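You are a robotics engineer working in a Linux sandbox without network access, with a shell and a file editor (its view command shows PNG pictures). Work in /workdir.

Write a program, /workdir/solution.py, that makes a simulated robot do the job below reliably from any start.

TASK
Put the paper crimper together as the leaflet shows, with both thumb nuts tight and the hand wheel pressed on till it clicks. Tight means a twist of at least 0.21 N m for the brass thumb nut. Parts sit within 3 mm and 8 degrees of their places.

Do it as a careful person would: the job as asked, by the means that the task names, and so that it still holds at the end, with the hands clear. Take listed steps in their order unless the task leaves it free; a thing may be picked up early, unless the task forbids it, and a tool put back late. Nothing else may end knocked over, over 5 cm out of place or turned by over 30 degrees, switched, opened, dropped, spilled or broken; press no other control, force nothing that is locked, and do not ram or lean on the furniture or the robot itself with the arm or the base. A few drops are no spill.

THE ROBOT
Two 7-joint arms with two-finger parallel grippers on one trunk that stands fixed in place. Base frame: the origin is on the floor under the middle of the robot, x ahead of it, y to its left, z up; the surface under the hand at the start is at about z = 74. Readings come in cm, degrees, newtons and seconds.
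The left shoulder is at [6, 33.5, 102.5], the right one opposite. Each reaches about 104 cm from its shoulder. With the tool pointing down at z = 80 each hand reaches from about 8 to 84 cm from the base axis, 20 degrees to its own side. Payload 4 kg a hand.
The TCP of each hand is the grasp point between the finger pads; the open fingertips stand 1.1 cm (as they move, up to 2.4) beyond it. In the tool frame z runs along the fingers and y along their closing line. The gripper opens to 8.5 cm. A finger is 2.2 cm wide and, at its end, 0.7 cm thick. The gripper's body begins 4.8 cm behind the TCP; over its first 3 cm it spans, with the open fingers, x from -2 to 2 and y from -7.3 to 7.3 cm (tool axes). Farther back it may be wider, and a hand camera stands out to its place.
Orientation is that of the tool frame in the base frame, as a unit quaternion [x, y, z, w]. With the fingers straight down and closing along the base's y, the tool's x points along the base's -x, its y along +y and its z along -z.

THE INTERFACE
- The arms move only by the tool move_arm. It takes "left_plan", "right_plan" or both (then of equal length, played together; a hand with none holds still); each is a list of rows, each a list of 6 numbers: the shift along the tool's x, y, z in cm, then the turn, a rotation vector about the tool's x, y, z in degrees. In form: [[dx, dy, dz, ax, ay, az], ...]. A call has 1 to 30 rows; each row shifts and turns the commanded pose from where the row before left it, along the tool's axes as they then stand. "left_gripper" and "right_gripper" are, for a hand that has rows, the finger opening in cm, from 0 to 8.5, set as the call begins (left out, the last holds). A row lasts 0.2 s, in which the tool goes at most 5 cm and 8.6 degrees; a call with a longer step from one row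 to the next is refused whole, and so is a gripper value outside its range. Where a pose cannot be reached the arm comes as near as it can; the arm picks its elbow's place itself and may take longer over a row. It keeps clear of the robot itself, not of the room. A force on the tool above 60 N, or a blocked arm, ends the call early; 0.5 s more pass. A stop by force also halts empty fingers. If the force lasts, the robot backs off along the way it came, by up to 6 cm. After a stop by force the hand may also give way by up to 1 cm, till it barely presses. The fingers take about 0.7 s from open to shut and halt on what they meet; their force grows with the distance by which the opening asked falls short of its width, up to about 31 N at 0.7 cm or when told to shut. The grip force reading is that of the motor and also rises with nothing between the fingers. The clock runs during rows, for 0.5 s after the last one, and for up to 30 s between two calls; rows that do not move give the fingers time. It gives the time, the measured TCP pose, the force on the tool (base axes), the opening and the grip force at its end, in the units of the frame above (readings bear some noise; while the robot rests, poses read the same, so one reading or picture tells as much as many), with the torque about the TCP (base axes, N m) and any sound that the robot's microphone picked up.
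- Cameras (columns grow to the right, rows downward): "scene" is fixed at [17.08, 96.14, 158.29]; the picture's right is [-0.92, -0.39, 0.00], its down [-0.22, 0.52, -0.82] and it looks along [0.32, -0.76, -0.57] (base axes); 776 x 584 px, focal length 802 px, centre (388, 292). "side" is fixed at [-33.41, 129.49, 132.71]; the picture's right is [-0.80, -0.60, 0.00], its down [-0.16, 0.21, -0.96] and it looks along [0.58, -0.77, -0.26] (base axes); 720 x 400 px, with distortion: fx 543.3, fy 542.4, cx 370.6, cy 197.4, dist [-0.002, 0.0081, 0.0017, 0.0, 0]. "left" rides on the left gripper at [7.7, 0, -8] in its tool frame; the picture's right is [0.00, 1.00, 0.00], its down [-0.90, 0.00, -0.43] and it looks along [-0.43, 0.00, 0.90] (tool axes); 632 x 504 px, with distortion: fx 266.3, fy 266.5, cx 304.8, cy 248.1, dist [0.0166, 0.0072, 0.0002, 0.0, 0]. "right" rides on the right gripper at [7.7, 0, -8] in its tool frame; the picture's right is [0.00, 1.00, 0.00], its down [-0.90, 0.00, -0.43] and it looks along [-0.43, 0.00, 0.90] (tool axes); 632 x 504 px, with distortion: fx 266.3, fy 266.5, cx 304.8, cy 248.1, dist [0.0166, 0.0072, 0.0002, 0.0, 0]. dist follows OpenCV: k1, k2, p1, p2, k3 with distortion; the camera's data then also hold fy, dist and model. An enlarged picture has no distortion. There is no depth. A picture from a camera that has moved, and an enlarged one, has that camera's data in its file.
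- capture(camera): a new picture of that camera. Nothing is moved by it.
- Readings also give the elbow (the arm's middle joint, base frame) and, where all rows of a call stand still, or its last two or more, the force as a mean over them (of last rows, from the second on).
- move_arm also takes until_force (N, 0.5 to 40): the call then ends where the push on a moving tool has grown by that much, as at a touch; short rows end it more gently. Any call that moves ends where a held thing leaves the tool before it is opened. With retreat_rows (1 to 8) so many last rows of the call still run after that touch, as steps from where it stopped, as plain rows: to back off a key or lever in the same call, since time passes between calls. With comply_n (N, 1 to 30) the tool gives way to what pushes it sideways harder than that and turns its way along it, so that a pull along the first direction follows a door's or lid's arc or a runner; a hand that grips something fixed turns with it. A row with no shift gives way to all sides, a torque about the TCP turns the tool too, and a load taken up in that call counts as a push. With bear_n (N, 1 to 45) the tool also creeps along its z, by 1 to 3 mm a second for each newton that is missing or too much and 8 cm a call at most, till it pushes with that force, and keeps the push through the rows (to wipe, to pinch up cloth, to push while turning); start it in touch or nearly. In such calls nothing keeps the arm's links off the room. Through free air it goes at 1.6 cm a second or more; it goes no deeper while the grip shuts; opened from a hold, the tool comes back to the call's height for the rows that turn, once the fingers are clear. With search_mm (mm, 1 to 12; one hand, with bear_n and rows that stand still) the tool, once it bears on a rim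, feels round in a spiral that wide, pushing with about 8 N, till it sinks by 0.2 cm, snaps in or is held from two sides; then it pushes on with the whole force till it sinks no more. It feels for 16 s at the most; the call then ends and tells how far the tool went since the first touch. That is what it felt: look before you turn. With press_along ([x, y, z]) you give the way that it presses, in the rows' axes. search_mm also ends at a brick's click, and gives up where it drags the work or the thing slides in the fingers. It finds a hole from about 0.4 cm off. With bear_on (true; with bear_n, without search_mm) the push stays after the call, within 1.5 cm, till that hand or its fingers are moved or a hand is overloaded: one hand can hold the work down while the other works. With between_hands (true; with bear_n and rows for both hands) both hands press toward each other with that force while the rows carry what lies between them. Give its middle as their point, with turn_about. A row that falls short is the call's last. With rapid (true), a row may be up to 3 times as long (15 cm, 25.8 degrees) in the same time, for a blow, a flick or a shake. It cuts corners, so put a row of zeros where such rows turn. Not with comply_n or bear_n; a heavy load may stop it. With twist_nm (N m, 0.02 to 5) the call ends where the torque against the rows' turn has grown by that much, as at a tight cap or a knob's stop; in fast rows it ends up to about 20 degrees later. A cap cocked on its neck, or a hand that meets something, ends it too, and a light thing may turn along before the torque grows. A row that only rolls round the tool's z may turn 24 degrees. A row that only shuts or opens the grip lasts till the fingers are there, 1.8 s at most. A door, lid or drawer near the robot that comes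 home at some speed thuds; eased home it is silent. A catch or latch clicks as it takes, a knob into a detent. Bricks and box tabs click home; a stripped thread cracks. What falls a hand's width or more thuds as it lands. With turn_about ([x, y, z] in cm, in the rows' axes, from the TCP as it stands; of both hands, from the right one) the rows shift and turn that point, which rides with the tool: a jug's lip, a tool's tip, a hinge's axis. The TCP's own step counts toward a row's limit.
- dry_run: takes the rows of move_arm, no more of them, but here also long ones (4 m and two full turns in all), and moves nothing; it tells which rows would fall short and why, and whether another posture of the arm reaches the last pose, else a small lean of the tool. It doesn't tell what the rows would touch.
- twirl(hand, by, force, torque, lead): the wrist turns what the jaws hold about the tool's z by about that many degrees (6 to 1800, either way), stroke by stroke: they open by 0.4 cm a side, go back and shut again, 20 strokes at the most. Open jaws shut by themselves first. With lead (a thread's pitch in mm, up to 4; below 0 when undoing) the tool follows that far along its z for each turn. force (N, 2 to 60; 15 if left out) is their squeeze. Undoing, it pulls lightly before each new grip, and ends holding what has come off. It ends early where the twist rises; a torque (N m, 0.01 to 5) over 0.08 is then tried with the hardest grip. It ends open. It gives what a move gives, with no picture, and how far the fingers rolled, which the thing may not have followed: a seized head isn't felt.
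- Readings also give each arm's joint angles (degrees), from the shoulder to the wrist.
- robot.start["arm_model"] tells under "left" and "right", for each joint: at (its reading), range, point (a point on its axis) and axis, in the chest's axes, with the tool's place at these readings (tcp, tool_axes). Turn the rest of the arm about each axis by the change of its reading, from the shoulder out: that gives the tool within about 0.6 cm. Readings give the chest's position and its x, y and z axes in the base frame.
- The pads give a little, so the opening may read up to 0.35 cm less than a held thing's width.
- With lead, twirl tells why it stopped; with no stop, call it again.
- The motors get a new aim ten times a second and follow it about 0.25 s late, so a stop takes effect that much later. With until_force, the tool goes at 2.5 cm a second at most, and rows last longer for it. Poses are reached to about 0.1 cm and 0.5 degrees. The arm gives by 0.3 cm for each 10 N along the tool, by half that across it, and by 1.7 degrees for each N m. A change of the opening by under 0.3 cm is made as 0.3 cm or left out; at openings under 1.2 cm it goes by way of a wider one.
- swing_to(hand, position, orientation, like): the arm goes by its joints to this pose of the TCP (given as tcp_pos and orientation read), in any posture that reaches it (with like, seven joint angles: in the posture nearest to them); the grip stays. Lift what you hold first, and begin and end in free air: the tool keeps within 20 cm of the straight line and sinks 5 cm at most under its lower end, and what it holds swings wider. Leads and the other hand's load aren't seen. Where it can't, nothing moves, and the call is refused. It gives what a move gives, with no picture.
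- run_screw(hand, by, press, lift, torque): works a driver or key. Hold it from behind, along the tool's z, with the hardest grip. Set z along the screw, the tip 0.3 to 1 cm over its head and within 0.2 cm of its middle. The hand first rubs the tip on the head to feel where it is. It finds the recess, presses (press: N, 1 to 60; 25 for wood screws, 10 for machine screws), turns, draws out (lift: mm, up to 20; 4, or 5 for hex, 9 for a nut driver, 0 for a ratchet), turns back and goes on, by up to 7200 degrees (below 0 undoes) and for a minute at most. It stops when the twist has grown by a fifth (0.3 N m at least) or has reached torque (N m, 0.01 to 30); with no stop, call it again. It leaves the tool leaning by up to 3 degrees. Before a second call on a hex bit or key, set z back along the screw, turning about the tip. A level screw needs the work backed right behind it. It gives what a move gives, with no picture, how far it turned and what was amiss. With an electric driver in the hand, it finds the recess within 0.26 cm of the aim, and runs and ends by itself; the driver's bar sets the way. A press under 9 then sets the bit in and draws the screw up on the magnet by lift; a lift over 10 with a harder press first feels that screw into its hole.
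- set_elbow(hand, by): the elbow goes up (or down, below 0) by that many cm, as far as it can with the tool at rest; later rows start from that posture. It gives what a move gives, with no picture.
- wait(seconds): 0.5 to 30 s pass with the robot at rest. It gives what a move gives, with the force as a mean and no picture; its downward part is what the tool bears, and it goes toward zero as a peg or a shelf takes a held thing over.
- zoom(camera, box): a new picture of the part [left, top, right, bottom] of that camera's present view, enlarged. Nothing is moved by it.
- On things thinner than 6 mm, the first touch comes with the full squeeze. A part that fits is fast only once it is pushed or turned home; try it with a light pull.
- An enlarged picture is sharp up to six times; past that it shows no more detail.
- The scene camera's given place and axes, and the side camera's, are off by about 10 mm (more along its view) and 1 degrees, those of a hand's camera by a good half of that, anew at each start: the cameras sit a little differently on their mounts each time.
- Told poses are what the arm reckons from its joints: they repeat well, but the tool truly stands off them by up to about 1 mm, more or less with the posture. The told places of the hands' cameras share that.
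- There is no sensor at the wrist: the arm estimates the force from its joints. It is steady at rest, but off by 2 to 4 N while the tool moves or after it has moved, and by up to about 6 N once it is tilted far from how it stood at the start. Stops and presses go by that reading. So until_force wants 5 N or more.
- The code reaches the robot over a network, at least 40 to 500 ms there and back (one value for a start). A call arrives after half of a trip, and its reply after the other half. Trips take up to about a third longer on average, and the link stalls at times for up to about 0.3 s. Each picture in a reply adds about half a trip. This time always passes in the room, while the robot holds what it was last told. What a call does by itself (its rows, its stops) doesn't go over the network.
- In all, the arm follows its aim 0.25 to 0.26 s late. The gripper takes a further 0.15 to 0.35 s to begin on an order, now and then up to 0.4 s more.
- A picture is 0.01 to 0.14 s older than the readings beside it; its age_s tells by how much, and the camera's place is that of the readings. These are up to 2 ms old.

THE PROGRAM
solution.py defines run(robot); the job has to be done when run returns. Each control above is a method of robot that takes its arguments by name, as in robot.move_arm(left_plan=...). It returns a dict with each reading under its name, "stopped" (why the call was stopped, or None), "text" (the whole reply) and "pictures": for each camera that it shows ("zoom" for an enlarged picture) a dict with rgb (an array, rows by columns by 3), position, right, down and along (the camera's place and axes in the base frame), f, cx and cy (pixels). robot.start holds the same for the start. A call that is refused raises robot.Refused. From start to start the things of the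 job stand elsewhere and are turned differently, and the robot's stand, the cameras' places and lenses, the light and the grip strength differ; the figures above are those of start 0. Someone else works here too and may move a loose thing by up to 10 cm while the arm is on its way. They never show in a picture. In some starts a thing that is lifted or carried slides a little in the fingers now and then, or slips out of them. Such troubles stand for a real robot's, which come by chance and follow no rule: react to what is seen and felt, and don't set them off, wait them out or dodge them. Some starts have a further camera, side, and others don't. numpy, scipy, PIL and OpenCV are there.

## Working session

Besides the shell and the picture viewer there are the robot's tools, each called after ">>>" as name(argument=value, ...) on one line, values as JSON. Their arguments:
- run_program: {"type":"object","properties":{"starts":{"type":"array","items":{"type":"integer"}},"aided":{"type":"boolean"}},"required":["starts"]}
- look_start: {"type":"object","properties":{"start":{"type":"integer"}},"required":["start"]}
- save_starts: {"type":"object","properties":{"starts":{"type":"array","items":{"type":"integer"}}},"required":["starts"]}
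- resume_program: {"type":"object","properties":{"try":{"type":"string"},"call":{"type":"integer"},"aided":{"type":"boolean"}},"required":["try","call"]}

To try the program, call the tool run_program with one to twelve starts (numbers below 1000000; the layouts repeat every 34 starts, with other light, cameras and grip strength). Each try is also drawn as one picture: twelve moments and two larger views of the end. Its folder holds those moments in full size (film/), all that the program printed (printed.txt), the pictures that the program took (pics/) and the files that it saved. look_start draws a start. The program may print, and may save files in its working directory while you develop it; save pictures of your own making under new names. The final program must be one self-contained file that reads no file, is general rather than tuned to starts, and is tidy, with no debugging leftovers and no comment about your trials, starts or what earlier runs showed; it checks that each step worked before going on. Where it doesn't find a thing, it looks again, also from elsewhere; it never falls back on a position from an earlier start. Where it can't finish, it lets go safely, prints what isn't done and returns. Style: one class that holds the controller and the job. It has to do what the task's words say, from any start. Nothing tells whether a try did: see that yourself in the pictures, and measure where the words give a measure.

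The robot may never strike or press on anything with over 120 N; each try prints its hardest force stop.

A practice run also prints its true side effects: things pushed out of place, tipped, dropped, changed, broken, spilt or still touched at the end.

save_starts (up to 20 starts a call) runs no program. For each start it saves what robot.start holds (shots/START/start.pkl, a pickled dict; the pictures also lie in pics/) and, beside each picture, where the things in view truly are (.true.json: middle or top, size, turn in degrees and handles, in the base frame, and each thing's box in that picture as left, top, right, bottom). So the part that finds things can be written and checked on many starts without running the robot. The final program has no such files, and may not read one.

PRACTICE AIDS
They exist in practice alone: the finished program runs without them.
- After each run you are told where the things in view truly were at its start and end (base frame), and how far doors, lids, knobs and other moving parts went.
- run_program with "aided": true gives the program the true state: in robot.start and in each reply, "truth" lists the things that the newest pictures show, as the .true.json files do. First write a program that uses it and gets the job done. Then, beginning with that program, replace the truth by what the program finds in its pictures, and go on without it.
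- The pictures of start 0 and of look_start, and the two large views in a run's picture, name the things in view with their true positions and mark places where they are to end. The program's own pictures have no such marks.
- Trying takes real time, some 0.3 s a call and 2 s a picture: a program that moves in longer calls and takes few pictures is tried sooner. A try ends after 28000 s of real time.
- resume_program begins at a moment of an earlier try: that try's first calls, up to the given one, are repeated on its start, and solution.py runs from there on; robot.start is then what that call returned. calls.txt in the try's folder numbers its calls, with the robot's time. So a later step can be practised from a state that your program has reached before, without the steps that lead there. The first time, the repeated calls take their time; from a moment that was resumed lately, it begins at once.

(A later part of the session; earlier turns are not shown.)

```bash
cd /workdir; cat src/f_job.py
```

```text
# ---------------------------------------------------------------- the job

PLAY, APPROACH, HOVER = 0.45, 4.5, 0.8
SURE = dict(frame=0.7, wood=0.8, purple=0.78, teal=0.78, bridge=0.85, wheel=0.85, bearing=0.68, nut=0.85)
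LOOKOUTS = [("right", (5, -22), 0), ("left", (5, 22), 0), ("left", (-12, 12), -50), ("right", (-12, -12), 50),
            ("right", (10, -34), -60), ("left", (10, 34), 60), ("left", (14, 4), -70), ("right", (14, -4), 70),
            ("right", (-24, -30), 0), ("left", (-24, 30), 0), ("left", (-26, 0), 0)]


class Crimper:
    """Controls the robot and puts the paper crimper together."""

    def __init__(self, robot):
        self.robot, self.state = robot, robot.start
        self.correction = {hand: np.eye(4) for hand in SHOULDER}
        self.mat, self.parked = {}, set()
        self.frame, self.parts, self.held, self.done = None, [], None, []

    # ------------------------------------------------------------ readings and the model of the scene

    def tool(self, hand):
        return pose(self.state[hand + "_tcp_pos"], Rotation.from_quat(self.state[hand + "_orientation"]).as_matrix())

    def width(self, hand):
        return float(np.clip(round(self.state[hand + "_grip_width"], 1), 0, 8.5))

    def loose(self, kind):
        return [part for part in self.parts if part.kind == kind and part.seat is None]

    def forget(self, part):
        self.parts = [other for other in self.parts if other is not part]

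    def things(self, without=None):
        """The shapes in the scene, with their poses."""
        things = [(FORMS["table"], np.eye(4))]
        if self.frame is not None:
            things += [(FORMS["board"], self.frame), (FORMS["frame"], self.frame), (FORMS["leaflet"], self.frame @ LEAFLET)]
        return things + [(FORMS[part.kind], part.T) for part in self.parts if part is not without]

    def world(self, without=None, near=None):
        """What the hands must keep clear of, or the part of it that is near a place."""
        things = self.things(without)
        planes = [planes for form, T in things for planes in placed(form, T)]
        points = np.concatenate([apply(T, form.skin) for form, T in things])
        if near is not None:
            planes = [body for body in planes if (body @ np.r_[near, 1]).max() < 19]
            points = points[np.linalg.norm(points - near, axis=1) < 19]
        return Record(bodies=hull(planes), points=points, board=self.frame)

    def hand_with_load(self, hand):
        shape = gripper(self.width(hand), PLAY)
        if self.held is None or self.held.hand != hand:
            return shape
        form, T = FORMS[self.held.kind], self.held.T
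        return Record(points=np.r_[shape.points, apply(T, form.skin[::3])],
                      bodies=hull([solid.planes for solid in shape.solids] + placed(form, T)))

    # ------------------------------------------------------------ moving

    def send(self, hand, rows, opening=None, **options):
        """Play rows, and tell whether they ran to their end."""
        if opening is not None:
            options[hand + "_gripper"] = float(np.clip(opening, 0, 8.5))
        self.parked.discard(hand)
        for first in range(0, len(rows), 30):
            self.state = self.robot.move_arm(**{hand + "_plan": rows[first:first + 30]}, **options)
            if self.state["stopped"]:
                return False
        return True

    def play(self, hand, poses, **options):
        return self.send(hand, rows_through([self.tool(hand), *poses]), **options)

    def grip(self, hand, opening):
        self.send(hand, [[0.0] * 6] * 3, opening)

    def reach(self, hand, goal, tolerance=0.1):
        """Go to a pose nearby, and correct until the readings are within the tolerance."""
        for _ in range(5):
            miss, angle = gap(self.tool(hand), goal)
            if miss < tolerance and angle < 0.25 + 3 * tolerance:
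                break
            self.play(hand, [goal, goal])

    def route(self, hand, goal):
        """The lowest way up, across and down to a pose that leaves room round the hand and its load."""
        start, world, body = self.tool(hand), self.world(), self.hand_with_load(hand)
        bearings = [np.degrees(np.arctan2(*(wrist_of(T) - SHOULDER[hand])[1::-1])) for T in (start, goal)]
        spin = posture(hand, goal)[1] - posture(hand, start, self.state[hand + "_elbow"])[1] + bearings[1] - bearings[0]
        for height in max(start[2, 3], goal[2, 3]) + np.arange(0, 21, 2):
            A, B = (shift(z=height - T[2, 3]) @ T for T in (start, goal))
            across = np.array([within_reach(hand, T) for T in [A] + between(A, B, spin)])
            if clearance(body, across, world).min() > 1.5:
                break
        rise, fall = ([within_reach(hand, T) for T in between(*leg)] if gap(*leg)[0] > 0.1 else [] for leg in ((start, A), (B, goal)))
        return rise + list(across[1:]) + fall

    def travel(self, hand, goal, opening=None):
        """Go to a pose through free air, with the other hand out of the way."""
        self.park(OTHER[hand])
        self.follow(hand, goal, opening)

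    def follow(self, hand, goal, opening=None):
        if not self.play(hand, self.route(hand, goal), opening=opening) or gap(self.tool(hand), goal)[0] > 2:
            raise RuntimeError(f"the {hand} arm was stopped on its way: {self.state['stopped']}")

    def park(self, hand):
        if hand not in self.parked:
            self.follow(hand, pointing_down((36, np.sign(SHOULDER[hand][1]) * 44, 102), 0))
            self.parked.add(hand)

    def back_out(self, hand, opening=None):
        """Open the fingers, if asked to, and draw them straight back."""
        if opening is not None:
            self.held = None
            self.grip(hand, opening)
        self.play(hand, [within_reach(hand, self.tool(hand) @ shift(z=-step)) for step in (0.5, 1.5, 3, APPROACH)])

    # ------------------------------------------------------------ seeing

    def look(self, hand, place, radius, without=None):
        """An enlarged picture of what lies within a radius of a place, and what is known to block it."""
        camera = self.tool(hand) @ MOUNT @ self.correction[hand]
        local = apply(inverse(camera), place)
        size = PICTURE.size * np.clip(2 * radius / max(local[2], 1) * PICTURE.f / PICTURE.size[1], 0.2, 1)
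        corner = np.clip(local[:2] / max(local[2], 1) * PICTURE.f + PICTURE.centre - size / 2, 0, PICTURE.size - size)
        reply = self.robot.zoom(camera=hand, box=[int(v) for v in (*corner, *(corner + size))])
        view = make_view(reply["pictures"]["zoom"], self.correction[hand])
        view.mat = self.mat.setdefault(hand, mat_tint(view))
        view.hand = placed(gripper(self.width(hand)).in_sight, self.tool(hand), 0.1)
        view.on_mat = 0 if self.frame is None else mat_mask(view, self.frame)
        self.block(view, without)
        return view

    def block(self, view, without=None, frame=True):
        things = [(form, T) for form, T in self.things(without)[2:] if frame or form is not FORMS["frame"]]
        view.blockers = hull(view.hand + [planes for form, T in things for planes in placed(form, T, -0.03)])

    def look_from(self, hand, place, distance, turned, radius, lean=(0, 0, 0)):
        """Look down on a place, the camera turned by so much from the side that is far from the shoulder."""
        heading = np.degrees(np.arctan2(*(place - SHOULDER[hand])[1::-1])) * (turned != 0) + turned
        self.travel(hand, viewpoint(hand, place, distance, heading, lean), 8.5)
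        return self.look(hand, place, radius)

    def sight_frame(self, hand):
        """Search for the frame from high up."""
        places = [(62, 0), (58, 18), (58, -18), (74, 0), (44, 0)] if self.frame is None else [self.frame[:2, 3]] * 2
        for attempt, place in enumerate(places):
            self.mat.pop(hand, None)
            view = self.look_from(hand, np.r_[place, TABLE + 1], 45 - 3 * attempt, 0, 24)
            self.block(view, frame=False)
            for spot in spots("frame", view, hull(view.hand), 2):
                T, sureness = locate("frame", view, spot, None)
                if sureness > SURE["frame"]:
                    return view, T
        raise RuntimeError("the frame is not in sight")

    def calibrate(self, hand):
        """Find the frame, and from views of it from several sides how the hand's camera truly sits."""
        view, T = self.sight_frame(hand)
        frame, sightings = T, [(view.told, inverse(view.camera) @ T)]
        self.correction[hand], frame = hand_eye(sightings, self.correction[hand], frame)
        for distance, turned, lean in ((30, -80, 0), (26, 1, -0.3), (30, 80, 0), (33, 40, -0.15), (33, -40, -0.15)):
            view = self.look_from(hand, frame[:3, 3] + 3 * EZ, distance, turned, 15, lean * EY)
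            self.block(view, frame=False)
            fits = []
            for dx, dy in ((0, 0), (1, 1), (1, -1), (-1, 1), (-1, -1)):
                T = fit(FORMS["frame"], shift(dx, dy) @ frame, view, view.blockers, (2, 2, 2, 1, 1, 2), 1.5)[0]
                fits.append(fit(FORMS["frame"], T, view, view.blockers, (2, 2, 2, 1, 1, 2), 0.4))
            T, agreement = max(fits, key=lambda result: result[1])
            if agreement > 0.65:
                sightings.append((view.told, inverse(view.camera) @ T))
                self.correction[hand], frame = hand_eye(sightings, self.correction[hand], frame)
            if len(sightings) == 4:
                self.frame = frame if self.frame is None else nudged(frame, offset(frame, self.frame) / 2)
                return
        raise RuntimeError("the frame can't be measured")

    def missing(self, kind):
        return COUNTS[kind] - sum(part.kind == kind for part in self.parts)

    def survey(self, hand, place, turned):
        """Look down on a place near the frame, and note the parts there that aren't known yet."""
        view = self.look_from(hand, apply(self.frame, (*place, 0)), 42, turned, 22)
        for kind in COUNTS:
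            known = [(FORMS[part.kind], part.T) for part in self.parts if part.kind == kind]
            known += [(FORMS["frame"], self.frame)] * (kind == "bridge")
            masked = hull(view.hand + [planes for form, T in known for planes in placed(form, T, 0.5)])
            for spot in spots(kind, view, masked, self.missing(kind) + 2):
                if self.missing(kind):
                    guesses = [self.frame @ HOLDERS[kind]] if kind in HOLDERS else []
                    T, sureness = locate(kind, view, spot, self.world(near=spot), guesses)
                    if sureness > SURE[kind] and all(gap(T, part.T)[0] > 1.5 for part in self.parts):
                        self.parts.append(Record(kind=kind, T=T, seat=None))
                        self.block(view)

    def search(self, kinds):
        """Look from one place after another until no part of these kinds is missing."""
        for lookout in LOOKOUTS:
            if not any(self.missing(kind) for kind in kinds):
                return
            self.survey(*lookout)

    def look_again(self, hand, part):
        """Measure a loose part from close by; it is forgotten if it isn't there any more."""
        form, place = FORMS[part.kind], part.T[:3, 3]
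        view = self.look(hand, place, form.radius + 2.5, part)
        in_holder = part.kind in HOLDERS and gap(part.T, self.frame @ HOLDERS[part.kind])[0] < 0.7
        T, sureness = locate(part.kind, view, place, self.world(part, place), [part.T] * in_holder, 1.2)
        if sureness < SURE[part.kind] - 0.1:
            self.forget(part)
            return False
        part.T = min(T @ SYMMETRIES[part.kind], key=lambda same: gap(same, part.T)[1])
        return True

    # ------------------------------------------------------------ choosing how to hold and move a part

    @staticmethod
    def easiest(tools, costs, shape, world, sweep):
        """Of a few tool poses, the cheapest that leaves room for the hand, also backed out and along a sweep."""
        best = (np.inf, None)
        for index in np.argsort(costs)[:6]:
            if costs[index] >= best[0]:
                break
            T = tools[index]
            room = clearance(shape, T[None], world)[0]
            if room > 0.1:
                way = [T @ shift(z=-step) for step in (1.5, 3)] + [pose(share * sweep[index]) @ T for share in (0.3, 0.65, 1)]
                room = min(room, clearance(shape, np.array(way), world).min())
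                if room > 0.1:
                    best = min(best, (costs[index] + (max(0.45 - room, 0) / 0.3) ** 2, index))
        return best

    def plan(self, part, goals, limit=np.inf):
        """The cheapest hand and grasp to take a part to one of the goals (pose, sweep, cost), or None."""
        options, choices, best = grasps(part.kind), [], None
        targets, sweeps, extra = (np.array([getattr(goal, name) for goal in goals]) for name in ("T", "sweep", "cost"))
        picks, puts = part.T @ SYMMETRIES[part.kind][:, None] @ options.poses, targets[:, None] @ options.poses
        raised, lifts = puts.copy(), np.tile(2.5 * EZ, (len(picks), 1))
        raised[..., :3, 3] += sweeps[:, None]
        for hand in SHOULDER:
            pick_costs = np.maximum(strain(hand, picks), strain(hand, picks @ shift(z=-APPROACH)))
            put_costs = np.maximum(strain(hand, puts), strain(hand, raised)) + extra[:, None]
            if part.kind == "nut" and goals[0].seat:
                upright = np.maximum(posture(hand, raised)[0] - REACH, 0)
                put_costs = np.where((puts[..., 2, 2] < -0.9999) & (upright < 2.5), upright + np.abs(posture(hand, raised)[1]) / 200
                                     + np.maximum(posture(hand, raised)[0] - 68, 0) ** 2 / 16, np.inf)
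            bounds = options.costs + pick_costs.min(0) + put_costs.min(0) + 0.15 * (hand in self.parked)
            choices += [(bounds[j], hand, j, pick_costs[:, j], put_costs[:, j]) for j in np.flatnonzero(bounds < limit)]
        here, there = self.world(part, part.T[:3, 3]), self.world(part, targets[:, :3, 3].mean(0))
        for bound, hand, j, pick_costs, put_costs in sorted(choices, key=lambda choice: choice[0]):
            if bound >= limit:
                break
            shape = gripper(options.widths[j], PLAY)
            pick_cost, i = self.easiest(picks[:, j], pick_costs, shape, here, lifts)
            put_cost, k = self.easiest(puts[:, j], put_costs, shape, there, sweeps) if i is not None else (np.inf, None)
            cost = bound + pick_cost - pick_costs.min() + put_cost - put_costs.min()
            if cost < limit:
                limit, best = cost, Record(part=part, hand=hand, width=options.widths[j], goal=goals[k], cost=cost,
                                           grasp=options.poses[j], symmetry=SYMMETRIES[part.kind][i])
        return best

    def seat_goals(self, seats):
        return [Record(T=self.frame @ seat.T @ same, sweep=self.frame[:3, :3] @ seat.way * (seat.entry + HOVER), cost=0,
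                       seat=seat, symmetry=same) for seat in seats for same in SYMMETRIES[seat.kind]]

    def table_goals(self, part, attitudes):
        """Poses for setting a part down on the freest spot before the board, from pairs of attitude and cost."""
        others = [other.T[:3, 3] for other in self.parts if other is not part] + [np.zeros(3)]
        spot = max(apply(self.frame, [(-18, y, 0) for y in (0, -5, 5, -10, 10)]),
                   key=lambda spot: min(np.linalg.norm(others - spot, axis=1).min(), 11))
        goals = []
        for T, cost in attitudes:
            T = pose(spot, T[:3, :3])
            T[2, 3] += TABLE - apply(T, FORMS[part.kind].corners)[:, 2].min()
            goals.append(Record(T=T, sweep=3 * EZ, cost=cost, seat=None))
        return goals

    def choose(self, seats):
        """The next move: a part straight to a seat, else onto the table so that it can go there next, else just out of a corner."""
        kind = seats[0].kind
        tips = [(np.eye(4), 0)] + [(turn(axis, angle), 0.1 * abs(angle)) for axis in (EX, EY) for angle in (-15, -7.5, 7.5, 15)]
        ready = [(turn(EZ, yaw) @ self.frame @ seats[0].T @ tip @ same, cost + abs(yaw) / 100)
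                 for yaw in (0, -40, 40) for tip, cost in tips for same in (np.eye(4), turn(EY, 180))[:1 + (kind != "bridge")]]
        for stage in range(3):
            best = None
            for part in self.loose(kind):
                level = nudged(part.T, np.r_[0, 0, 0, np.cross(upright_axis(part.T), EZ)])
                goals = (self.seat_goals(seats) if stage == 0 else self.table_goals(part, ready) if stage == 1 else
                         self.table_goals(part, [(turn(EZ, yaw) @ level, 0) for yaw in range(0, 360, 30)]))
                best = self.plan(part, goals, best.cost if best else 14) or best
            if best:
                return best
        return None

    # ------------------------------------------------------------ handling a part

    def holding(self):
        return -0.55 < self.state[self.held.hand + "_grip_width"] - self.held.width < 0.3

    def pick(self, move):
        """Take a part as planned, and tell whether it is in the hand."""
        hand, part = move.hand, move.part
        planned = part.T
        self.travel(hand, part.T @ move.symmetry @ move.grasp @ shift(z=-APPROACH), move.width + 2 * PLAY)
        if not self.look_again(hand, part):
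            return False
        tool = part.T @ move.symmetry @ move.grasp
        room = clearance(gripper(move.width, PLAY), tool[None], self.world(part, tool[:3, 3]))[0]
        if gap(planned, part.T)[0] > 1 or gap(planned, part.T)[1] > 15 or room < 0.02:
            return False
        tool = within_reach(hand, tool, reach=REACH + 0.3)
        self.reach(hand, within_reach(hand, tool @ shift(z=-3), reach=REACH + 0.3))
        if not self.play(hand, [tool @ shift(z=-step) for step in (2, 1, 0.5, 0.25, 0)], until_force=10):
            self.back_out(hand)
            self.forget(part)
            return False
        self.reach(hand, tool, 0.06)
        self.grip(hand, 0)
        self.forget(part)
        self.held = Record(hand=hand, kind=part.kind, width=move.width, T=inverse(move.grasp))
        if not self.holding():
            self.back_out(hand, move.width + 2 * PLAY)
            return False
        self.play(hand, [within_reach(hand, shift(z=step) @ self.tool(hand)) for step in (0.3, 0.8, 1.6, 2.8)])
        return True

    def measure_held(self, view):
        """Measure how the part sits between the fingers."""
        held, tool = self.held, self.tool(self.held.hand)
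        form, maps = FORMS[held.kind], evidence(held.kind, view, 1.0)
        pads = shift(z=fingertip(held.width) - 0.6)

        def attempt(slide, sigmas, reach):
            T, agreement = fit(form, tool @ pads @ slide @ inverse(pads) @ held.T, view, view.blockers, sigmas, reach, tool[:3, :3])
            return 0.4 * agreement + 0.6 * scores(outline(form, T, view, view.blockers), maps)[0][0], T

        results = [attempt(np.eye(4), (0.1, 0.1, 0.06, 0.3, 0.4, 0.3), 0.3)]
        for x, z, angle in product((0, -0.5, 0.5), (0, 0.5), (0, -10, 10)):
            score, T = attempt(shift(x, 0, z) @ turn(EY, angle), (0.5, 0.1, 0.5, 0.5, 8, 0.5), 0.5)
            results.append((score - 0.03, T))
        score, T = max(results, key=lambda result: result[0])
        held.T = inverse(tool) @ T
        return score

    def line_up(self, goal):
        """Measure the frame and the held part in one picture. Gives the tool's pose with the part in its seat."""
        hand, form = self.held.hand, FORMS[self.held.kind]
        view = self.look(hand, apply(self.tool(hand), self.held.T[:3, 3]), form.radius + 4)
        self.measure_held(view)
        view.hand = view.hand + placed(form, self.tool(hand) @ self.held.T, 0.1)
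        self.block(view, frame=False)
        frame, agreement = fit(FORMS["frame"], self.frame, view, view.blockers, (0.15, 0.15, 0.1, 0.15, 0.15, 0.25), 0.35)
        return (frame if agreement > 0.5 else self.frame) @ goal.seat.T @ goal.symmetry @ inverse(self.held.T)

    def insert(self, goal):
        """Bring the held part into its seat, and tell whether it went all the way."""
        hand, entry, way = self.held.hand, goal.seat.entry, unit(goal.sweep)
        self.travel(hand, within_reach(hand, pose(goal.sweep) @ goal.T @ inverse(self.held.T)))
        for attempt in range(4):
            if not self.holding():
                return False
            home = self.line_up(goal)
            self.reach(hand, within_reach(hand, pose(way * (entry + 0.3)) @ home, reach=REACH + 0.3), 0.04)
            depths = np.r_[np.arange(entry + 0.15, entry - 0.5, -0.15), np.arange(entry - 0.9, 0.5, -0.5), 0.3, 0.15, 0, -0.15]
            self.play(hand, [pose(way * depth) @ home for depth in depths], until_force=10)
            if (self.tool(hand) - home)[:3, 3] @ way < 0.2:
                return True
            self.play(hand, [pose(way * depth) @ home for depth in (entry + 0.3, entry + HOVER)])
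        return False

    def set_aside(self, goal):
        """Set the held part down on the table, and note where it has come to lie."""
        held = self.held
        home = goal.T @ inverse(held.T)
        self.travel(held.hand, pose(goal.sweep) @ home)
        if self.holding():
            self.play(held.hand, [shift(z=z) @ home for z in (2, 1.5, 1, 0.7, 0.5, 0.35, 0.2, 0.1, 0)], until_force=7)
        self.back_out(held.hand, held.width + 2 * PLAY)
        self.parts.append(Record(kind=held.kind, T=goal.T, seat=None))
        self.look_again(held.hand, self.parts[-1])

    def fit_parts(self, seats):
        """Fill the seats of one step of the leaflet."""
        kind = seats[0].kind
        for _ in range(8 * len(seats)):
            vacant = [seat for seat in seats if seat.name not in self.done]
            if not vacant:
                return
            self.search([kind])
            move = self.choose(vacant)
            if move is None:
                raise RuntimeError(f"no {vacant[0].name} is within reach")
            if not self.pick(move):
                continue
            if move.goal.seat is None:
                self.set_aside(move.goal)
            elif self.insert(move.goal):
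                self.back_out(move.hand, move.width + 2 * PLAY)
                self.parts.append(Record(kind=kind, T=self.frame @ move.goal.seat.T, seat=move.goal.seat))
                self.done.append(move.goal.seat.name)
            else:
                raise RuntimeError("insert failed")

    def prepare(self):
        for hand, place, turned in LOOKOUTS[:2]:
            self.calibrate(hand)
            self.survey(hand, place, turned)
        self.search(COUNTS)

    def run(self):
        self.prepare()
        for seats in STEPS:
            self.fit_parts(seats)


def run(robot):
    Crimper(robot).run()
```

```bash
cd /workdir; cat dev.py t13.py exp1.py mont.py; ls runs runs/008_start0 start0/pics
```

```text
import sys,pickle,glob,json,os
import numpy as np
np.set_printoptions(precision=3,suppress=True,linewidth=200)
from PIL import Image
for _f in sorted(glob.glob('/workdir/src/*.py')): exec(compile(open(_f).read(),_f,'exec'))
def draw(view,items,scale=1):
    im=view.rgb.astype(np.uint8); im=cv2.resize(im,None,fx=scale,fy=scale,interpolation=cv2.INTER_CUBIC) if scale!=1 else im
    for it in items:
        s=outline(it[0],it[1],view,it[2] if len(it)>2 else None)
        if len(s.points)<1: continue
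        miss,cl,_=match_edges(view,s,0.06)
        ok=(np.abs(miss)<np.maximum(1.2,0.05*s.scale))&(cl>.25)
        for p,o in zip(s.pixels,ok): cv2.circle(im,tuple(np.round(((p+.5)*scale-.5)*16).astype(int)),20,(0,255,0) if o else (255,0,0),-1,cv2.LINE_AA,4)
    return im
def sheet(ims,out,cols=2,scale=1):
    ims=[cv2.resize(i,None,fx=scale,fy=scale,interpolation=cv2.INTER_AREA) if scale!=1 else i for i in ims]
    h=max(i.shape[0] for i in ims);w=max(i.shape[1] for i in ims)
    M=np.zeros((h*((len(ims)+cols-1)//cols),w*cols,3),np.uint8)
    for k,i in enumerate(ims): M[h*(k//cols):h*(k//cols)+i.shape[0],w*(k%cols):w*(k%cols)+i.shape[1]]=i
    Image.fromarray(M).save(out)
def ypr(T): return np.r_[T[:3,3],Rotation.from_matrix(T[:3,:3]).as_euler('xyz',degrees=True)]
def escore(form,T,view,bl=None):
    s=outline(form,T,view,bl)
    if len(s.points)<3: return np.zeros(0)
    g=np.linalg.norm(sample(view.smooth,s.pixels+s.normals)-sample(view.smooth,s.pixels-s.normals),axis=1)
    return np.sqrt(g)
def tune(make,D,free,views,Ts,rounds=4,span=0.25,sig=(1,1,1,5,5,5)):
    for it in range(rounds):
        F=make(D)
        for i,v in enumerate(views): Ts[i],q=fit(F,Ts[i],[(v,None)],sig,0.3 if it<2 else .15)
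        for k in free:
            xs=D[k]+np.linspace(-1,1,13)*span*(0.3 if k[0]=='r' else 1)
            sc=[]
            for x in xs:
                F=make({**D,k:x}); sc.append(np.concatenate([escore(F,T,v) for v,T in zip(views,Ts)]).mean())
            sc=np.convolve(np.pad(sc,1,'edge'),[.25,.5,.25],'valid'); D[k]=round(float(xs[np.argmax(sc)]),3)
        span*=0.6
        print(it,D,flush=True)
    F=make(D)
    for i,v in enumerate(views):
        Ts[i],q=fit(F,Ts[i],[(v,None)],sig,.15); print(ypr(Ts[i]),round(q,2))
    return F
def loadpic(path,corr=np.eye(4)):
    c=json.load(open(path[:-4]+'.json')); c['rgb']=np.array(Image.open(path).convert('RGB')); return make_view(c,corr)
from dev import *
import time
def truth_parts(s):
    th={}
    for f in glob.glob(f'shots/{s}/pics/*.true.json'):
        for o in json.load(open(f))['things']: th[(o['name'],tuple(o['centre']))]=o
    F=shift(*(np.array([o for o in th.values() if 'frame' in o['name']][0]['centre'])-[0,0,5.5])); parts=[]
    for o in th.values():
        n=o['name']; c=np.array(o['centre'])
        for k in HOLDERS:
            if k in n: parts.append(Record(kind=k,T=F@HOLDERS[k],seat=None))
        for k in('wood','bearing','nut'):
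            if k in n:
                R=turn(EZ,o['yaw']-90)
                if o['tilt']==90: R=R@ON_SIDE
                elif o['tilt']:
                    l=c[:2]-F[:2,3]-[4.5,0]; ax=np.argmax(np.abs(l)-[14,36]); R=turn(np.cross(EZ,np.eye(3)[ax]*np.sign(l[ax])),o['tilt'])@R
                T=pose(c)@R; lo=apply(T,FORMS[k].corners)[:,2].min(); T[2,3]+=(74 if lo<74.45 else 74.9)-lo
                parts.append(Record(kind=k,T=T,seat=None))
    return F,parts
def desc(m):
    G=m.part.T@m.symmetry@m.grasp; P=m.goal.T@m.grasp; f=lambda T:'%.0f/%.0f/%.0f l%.0f'%(*posture(m.hand,T),np.degrees(np.arccos(-T[2,2])))
    return f"{m.goal.seat.name if m.goal.seat else 'TABLE '+m.part.kind:26s} {m.hand[0]} c{m.cost:.1f} w{m.width} pick {f(G)} put {f(P)} tcp {np.round(m.grasp[:3,3],1)} cam {np.round(P[:2,0],1)}"
if __name__=='__main__':
  t=time.time(); print({k:len(grasps(k).costs) for k in PINCHES},time.time()-t)
  for s in map(int,sys.argv[1:]):
    c=Crimper(Record(start={})); c.frame,c.parts=truth_parts(s); print('==',s,c.frame[:2,3])
    for seats in STEPS:
        for _ in range(7):
            vac=[x for x in seats if x.name not in c.done]
            if not vac: break
            t=time.time(); m=c.choose(vac)
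            if m is None: print('NONE',vac[0].name,round(time.time()-t,1)); break
            print(desc(m),round(time.time()-t,1),'s')
            T=m.goal.T
            if m.goal.seat: c.done.append(m.goal.seat.name); m.part.seat=m.goal.seat
            else:
                T=nudged(T,np.r_[0,0,0,np.cross(upright_axis(T),EZ)]); T[2,3]+=74-apply(T,FORMS[m.part.kind].corners)[:,2].min()
            m.part.T=T; c.parked={OTHER[m.hand]}

import pickle
class Ex:
    def __init__(s, robot):
        s.robot=robot; s.state=robot.start; s.log=[]
    def tool(s,hand):
        return pose(s.state[hand+"_tcp_pos"],Rotation.from_quat(s.state[hand+"_orientation"]).as_matrix())
    def play(s,hand,poses,**k):
        rows=rows_through([s.tool(hand)]+poses)
        for i in range(0,len(rows),30):
            s.state=s.robot.move_arm(**{hand+"_plan":rows[i:i+30]},**k)
            if s.state["stopped"]: print("stopped",s.state["stopped"]); break
    def go(s,hand,B,**k):
        A=s.tool(hand)
        bearing=lambda T:np.degrees(np.arctan2(*(wrist_of(T)-SHOULDER[hand])[1::-1]))
        spin=posture(hand,B)[1]-posture(hand,A,s.state[hand+"_elbow"])[1]+bearing(B)-bearing(A)
        s.play(hand,[within_reach(hand,T) for T in between(A,B,spin)],**k)
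        print(hand,np.round(B[:3,3],1),np.round(gap(s.tool(hand),B),2),np.round(posture(hand,B)),s.state[hand+"_joint angles"])
    def look(s,hand,name,bx):
        p=s.robot.zoom(camera=hand,box=bx)["pictures"]["zoom"]
        s.log.append((name,hand,s.tool(hand),p))
def run(robot):
    e=Ex(robot); truth=robot.start["truth"]
    F=np.array([o for o in truth if "frame" in o["name"]][0]["centre"])-[0,0,5.5]
    e.log.append(("truth",truth))
    park={"left":pointing_down((36,44,102),0),"right":pointing_down((36,-44,102),0)}
    e.go("right",park["right"])
    for hand,side in (("left",1),("right",-1)):
        e.go(hand,viewpoint(hand,(62,0,75),45,0)); e.look(hand,"over",[120,0,490,295])
        for heading,lean,d in ((-80,(0,0,0),30),(0,(0,-.3,0),27),(80,(0,0,0),30)):
            az=np.degrees(np.arctan2(*(F-SHOULDER[hand])[1::-1]))
            e.go(hand,viewpoint(hand,F+[0,0,3],d,heading+az,lean)); e.look(hand,"cal",[120,0,490,295])
        e.go(hand,viewpoint(hand,F+[3,side*23,0],39,0)); e.look(hand,"half",[120,0,490,295])
        e.go(hand,park[hand])
    pickle.dump(e.log,open("log.pkl","wb"))
import sys
from PIL import Image
def mont(files,out,cols=2,scale=1.0):
    ims=[Image.open(f).convert('RGB') for f in files]
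    w=int(max(i.width for i in ims)*scale);h=int(max(i.height for i in ims)*scale)
    M=Image.new('RGB',(w*cols,h*((len(ims)+cols-1)//cols)))
    for k,i in enumerate(ims): M.paste(i.resize((int(i.width*scale),int(i.height*scale)),Image.LANCZOS),(w*(k%cols),h*(k//cols)))
    M.save(out)
if __name__=='__main__':
    mont(sys.argv[4:],sys.argv[1],int(sys.argv[2]),float(sys.argv[3]))
runs:
002_start0
003_start0
004_start0
005_start0
006_start0
007_start0
008_start0
008_start1
008_start12
008_start14
008_start15
008_start17
008_start18
008_start2
008_start3
008_start4
008_start5
008_start8

runs/008_start0:
calls.txt
film
film.png
log.pkl
pics
printed.txt
solution.py

start0/pics:
000_left.json
000_left.png
000_right.json
000_right.png
000_scene.json
000_scene.png
000_side.json
000_side.png
```

View /workdir/start0/pics/000_scene.png

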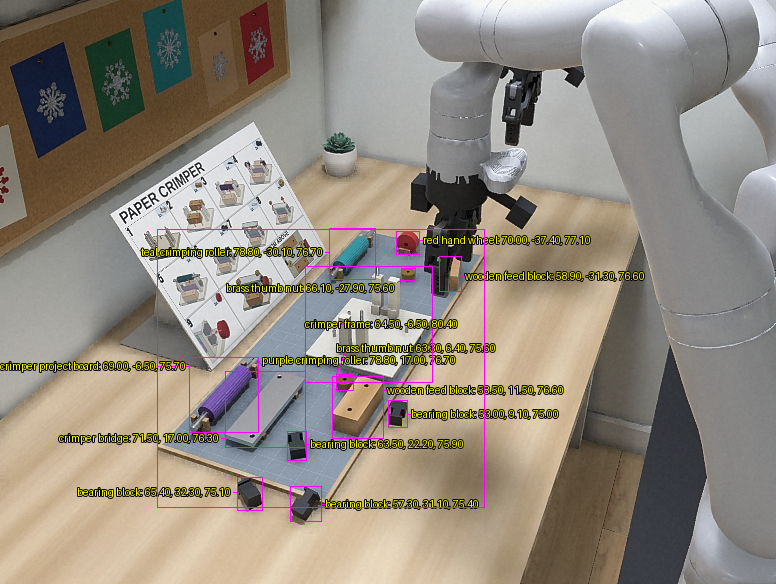

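```bash
cd /workdir; ls -t v | head -50; ls runs/00[2-7]_start0/pics | head -80
```

```text
a.png
m.png
b.png
l3.png
l2.png
l1.png
runs/002_start0/pics:
000_left.json
000_left.png
000_right.json
000_right.png
000_scene.json
000_scene.png
000_side.json
000_side.png
001_zoom.json
001_zoom.png
002_zoom.json
002_zoom.png
003_zoom.json
003_zoom.png
004_zoom.json
004_zoom.png
005_zoom.json
005_zoom.png
006_zoom.json
006_zoom.png
007_zoom.json
007_zoom.png
008_zoom.json
008_zoom.png

runs/003_start0/pics:
000_left.json
000_left.png
000_right.json
000_right.png
000_scene.json
000_scene.png
000_side.json
000_side.png
004_right.json
004_right.png
005_zoom.json
005_zoom.png
006_zoom.json
006_zoom.png
007_zoom.json
007_zoom.png
008_zoom.json
008_zoom.png
009_zoom.json
009_zoom.png

runs/004_start0/pics:
000_left.json
000_left.png
000_right.json
000_right.png
000_scene.json
000_scene.png
000_side.json
000_side.png
004_right.json
004_right.png
005_zoom.json
005_zoom.png
006_zoom.json
006_zoom.png
007_zoom.json
007_zoom.png
008_zoom.json
008_zoom.png
009_zoom.json
009_zoom.png
010_zoom.json
010_zoom.png
011_zoom.json
011_zoom.png
012_zoom.json
012_zoom.png

runs/005_start0/pics:
000_left.json
000_left.png
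000_right.json
```

```bash
cd /workdir; python3 mont.py v/m.png 3 0.8 v/l1.png v/l2.png v/l3.png; python3 mont.py v/a.png 4 0.6 runs/004_start0/pics/0*_zoom.png
```

```text
(no output)
```

View /workdir/v/m.png

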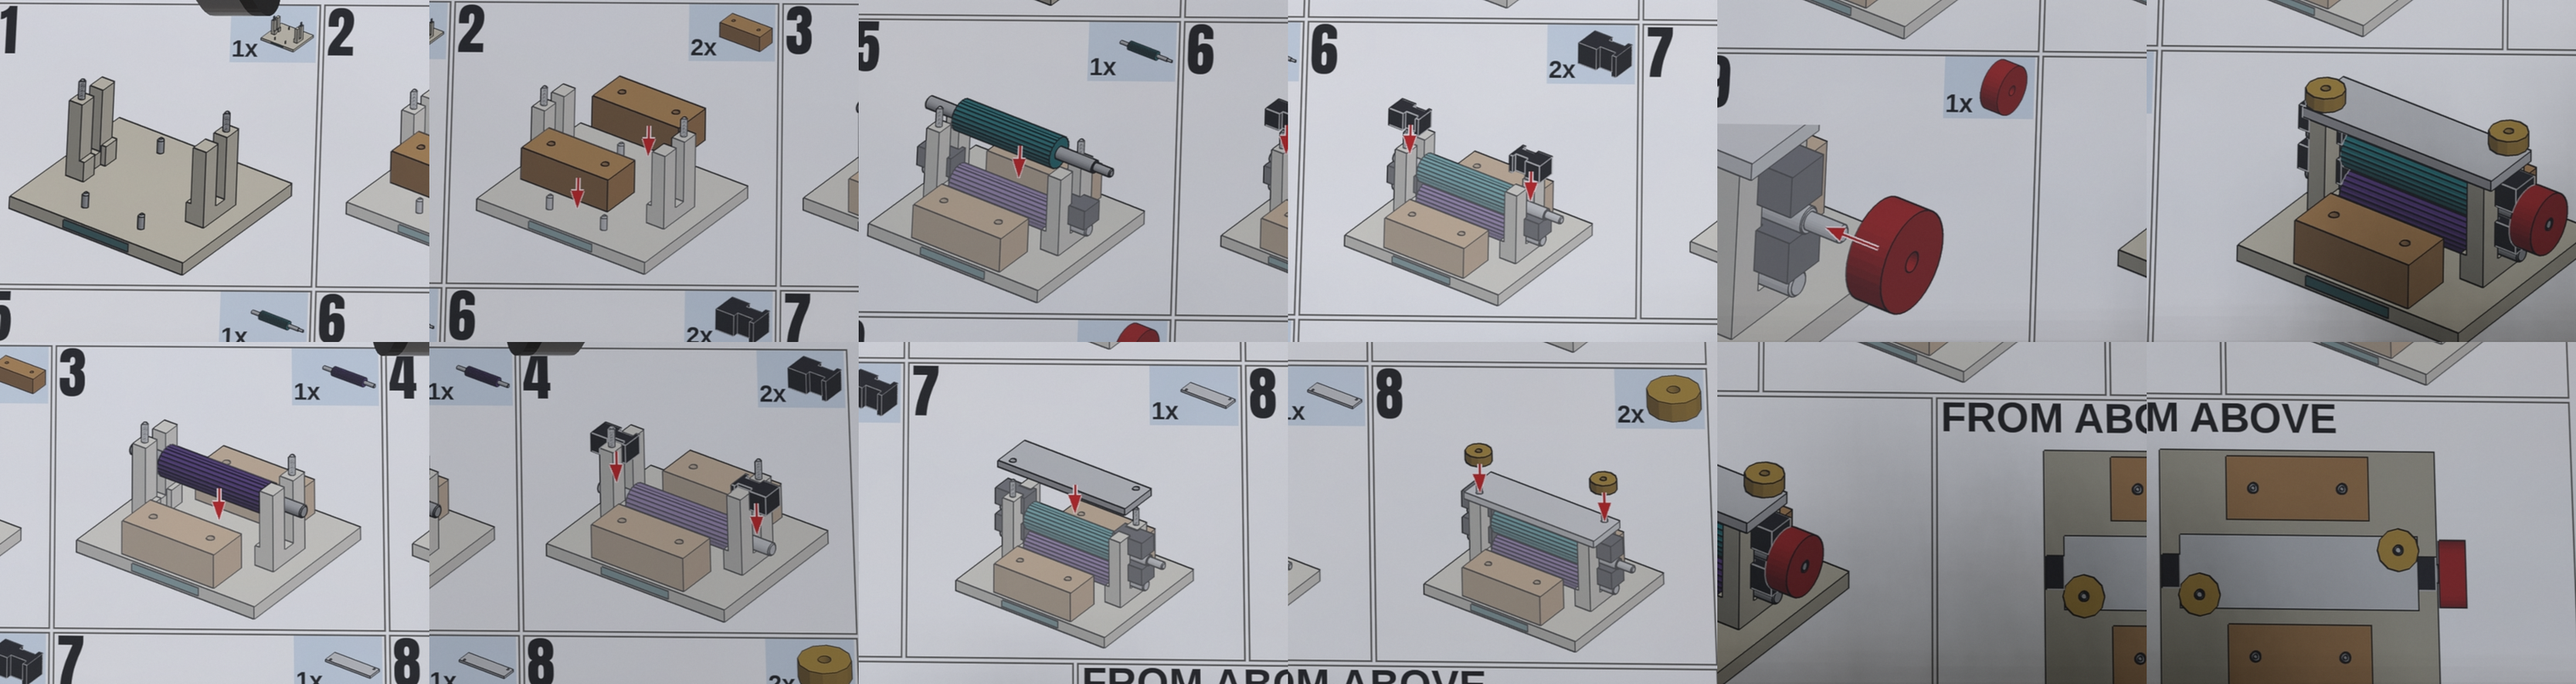

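View /workdir/v/a.png

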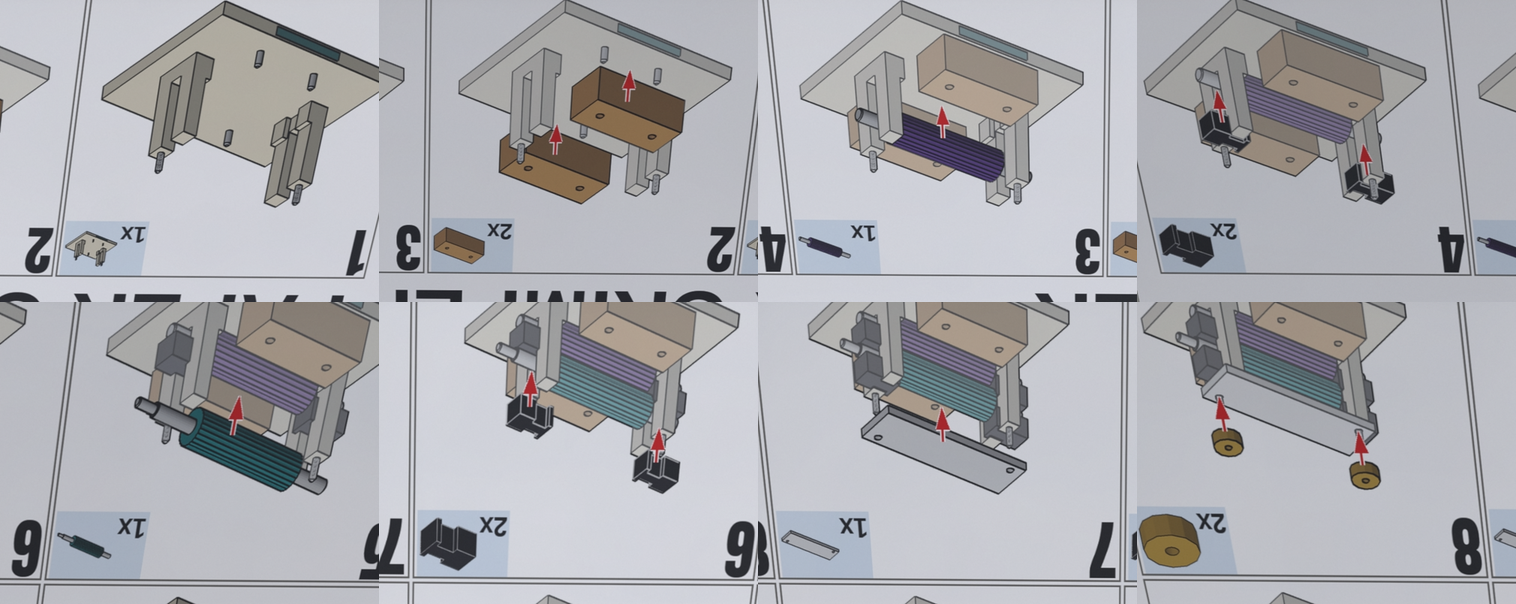

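```bash
cd /workdir; cat runs/008_start0/calls.txt | cut -c1-200 | head -30; cat runs/008_start0/printed.txt | cut -c1-600 | tail -12
```

```text
1 5.3 s move_arm
2 10.9 s move_arm
3 11.2 s zoom
4 15.2 s move_arm
5 15.5 s zoom
6 18.9 s move_arm
7 19.2 s zoom
8 22.6 s move_arm
9 22.9 s zoom
10 25.2 s move_arm
11 25.6 s zoom
12 28.5 s move_arm
13 32.7 s move_arm
14 33.0 s zoom
15 36.3 s move_arm
16 36.6 s zoom
17 40.2 s move_arm
18 40.5 s zoom
19 44.0 s move_arm
20 44.4 s zoom
21 48.1 s move_arm
22 48.4 s zoom
23 51.0 s move_arm
left [ 56.5   1.4 111.5] [0.04 0.36] [ 70.  32. 100.] [31.3, 39.5, -1.9, 36.9, 1.4, 99.3, -32.7]
left [64.3 -0.9 99.5] [0.12 0.72] [ 70. -83.  86.] [23.9, 51.9, -20.6, 36.9, 16.2, 86.3, 78.2]
left [55.  -3.7 94.7] [0.05 0.44] [59. 15. 56.] [43.5, 36.7, 1.7, 75.8, 12.9, 55.5, -14.5]
left [59.2 -8.4 99.5] [0.07 0.26] [70. 83. 86.] [41.8, 51.0, 13.1, 36.9, -10.3, 86.6, -78.9]
left [ 63.7  16.5 105.7] [0.05 0.43] [69. 16. 97.] [17.3, 43.0, 4.5, 40.8, -3.3, 96.4, -14.0]
left [ 36.  44. 102.] [0.17 0.54] [ 44. -19.  69.] [-8.6, 3.0, 12.8, 108.7, -1.0, 68.2, 21.4]
right [ 56.5  -1.4 111.5] [0.21 0.1 ] [ 70. -32. 100.] [20.7, 43.2, -38.4, 35.6, 27.0, 102.2, -42.5]
right [61.8 -2.6 99.8] [0.19 0.3 ] [ 70. -84.  92.] [20.6, 52.3, -28.1, 37.5, 22.0, 93.6, -92.2]
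right [54.6 -8.6 94.6] [0.03 0.51] [ 51. -15.  46.] [3.2, 34.4, -44.9, 92.3, 43.4, 55.0, -38.9]
right [ 65.7 -11.1  99.8] [0.09 0.41] [70. 84. 92.] [6.6, 58.3, -58.1, 35.6, 47.0, 99.9, 68.2]
right [ 63.7 -29.5 105.7] [0.12 0.49] [67. -4. 93.] [-13.7, 45.0, -47.6, 47.9, 31.9, 96.7, -20.1]
right [ 36. -44. 102.] [0.07 0.16] [44. 19. 69.] [-74.8, 9.7, -61.7, 106.5, 9.1, 69.1, 10.2]
```

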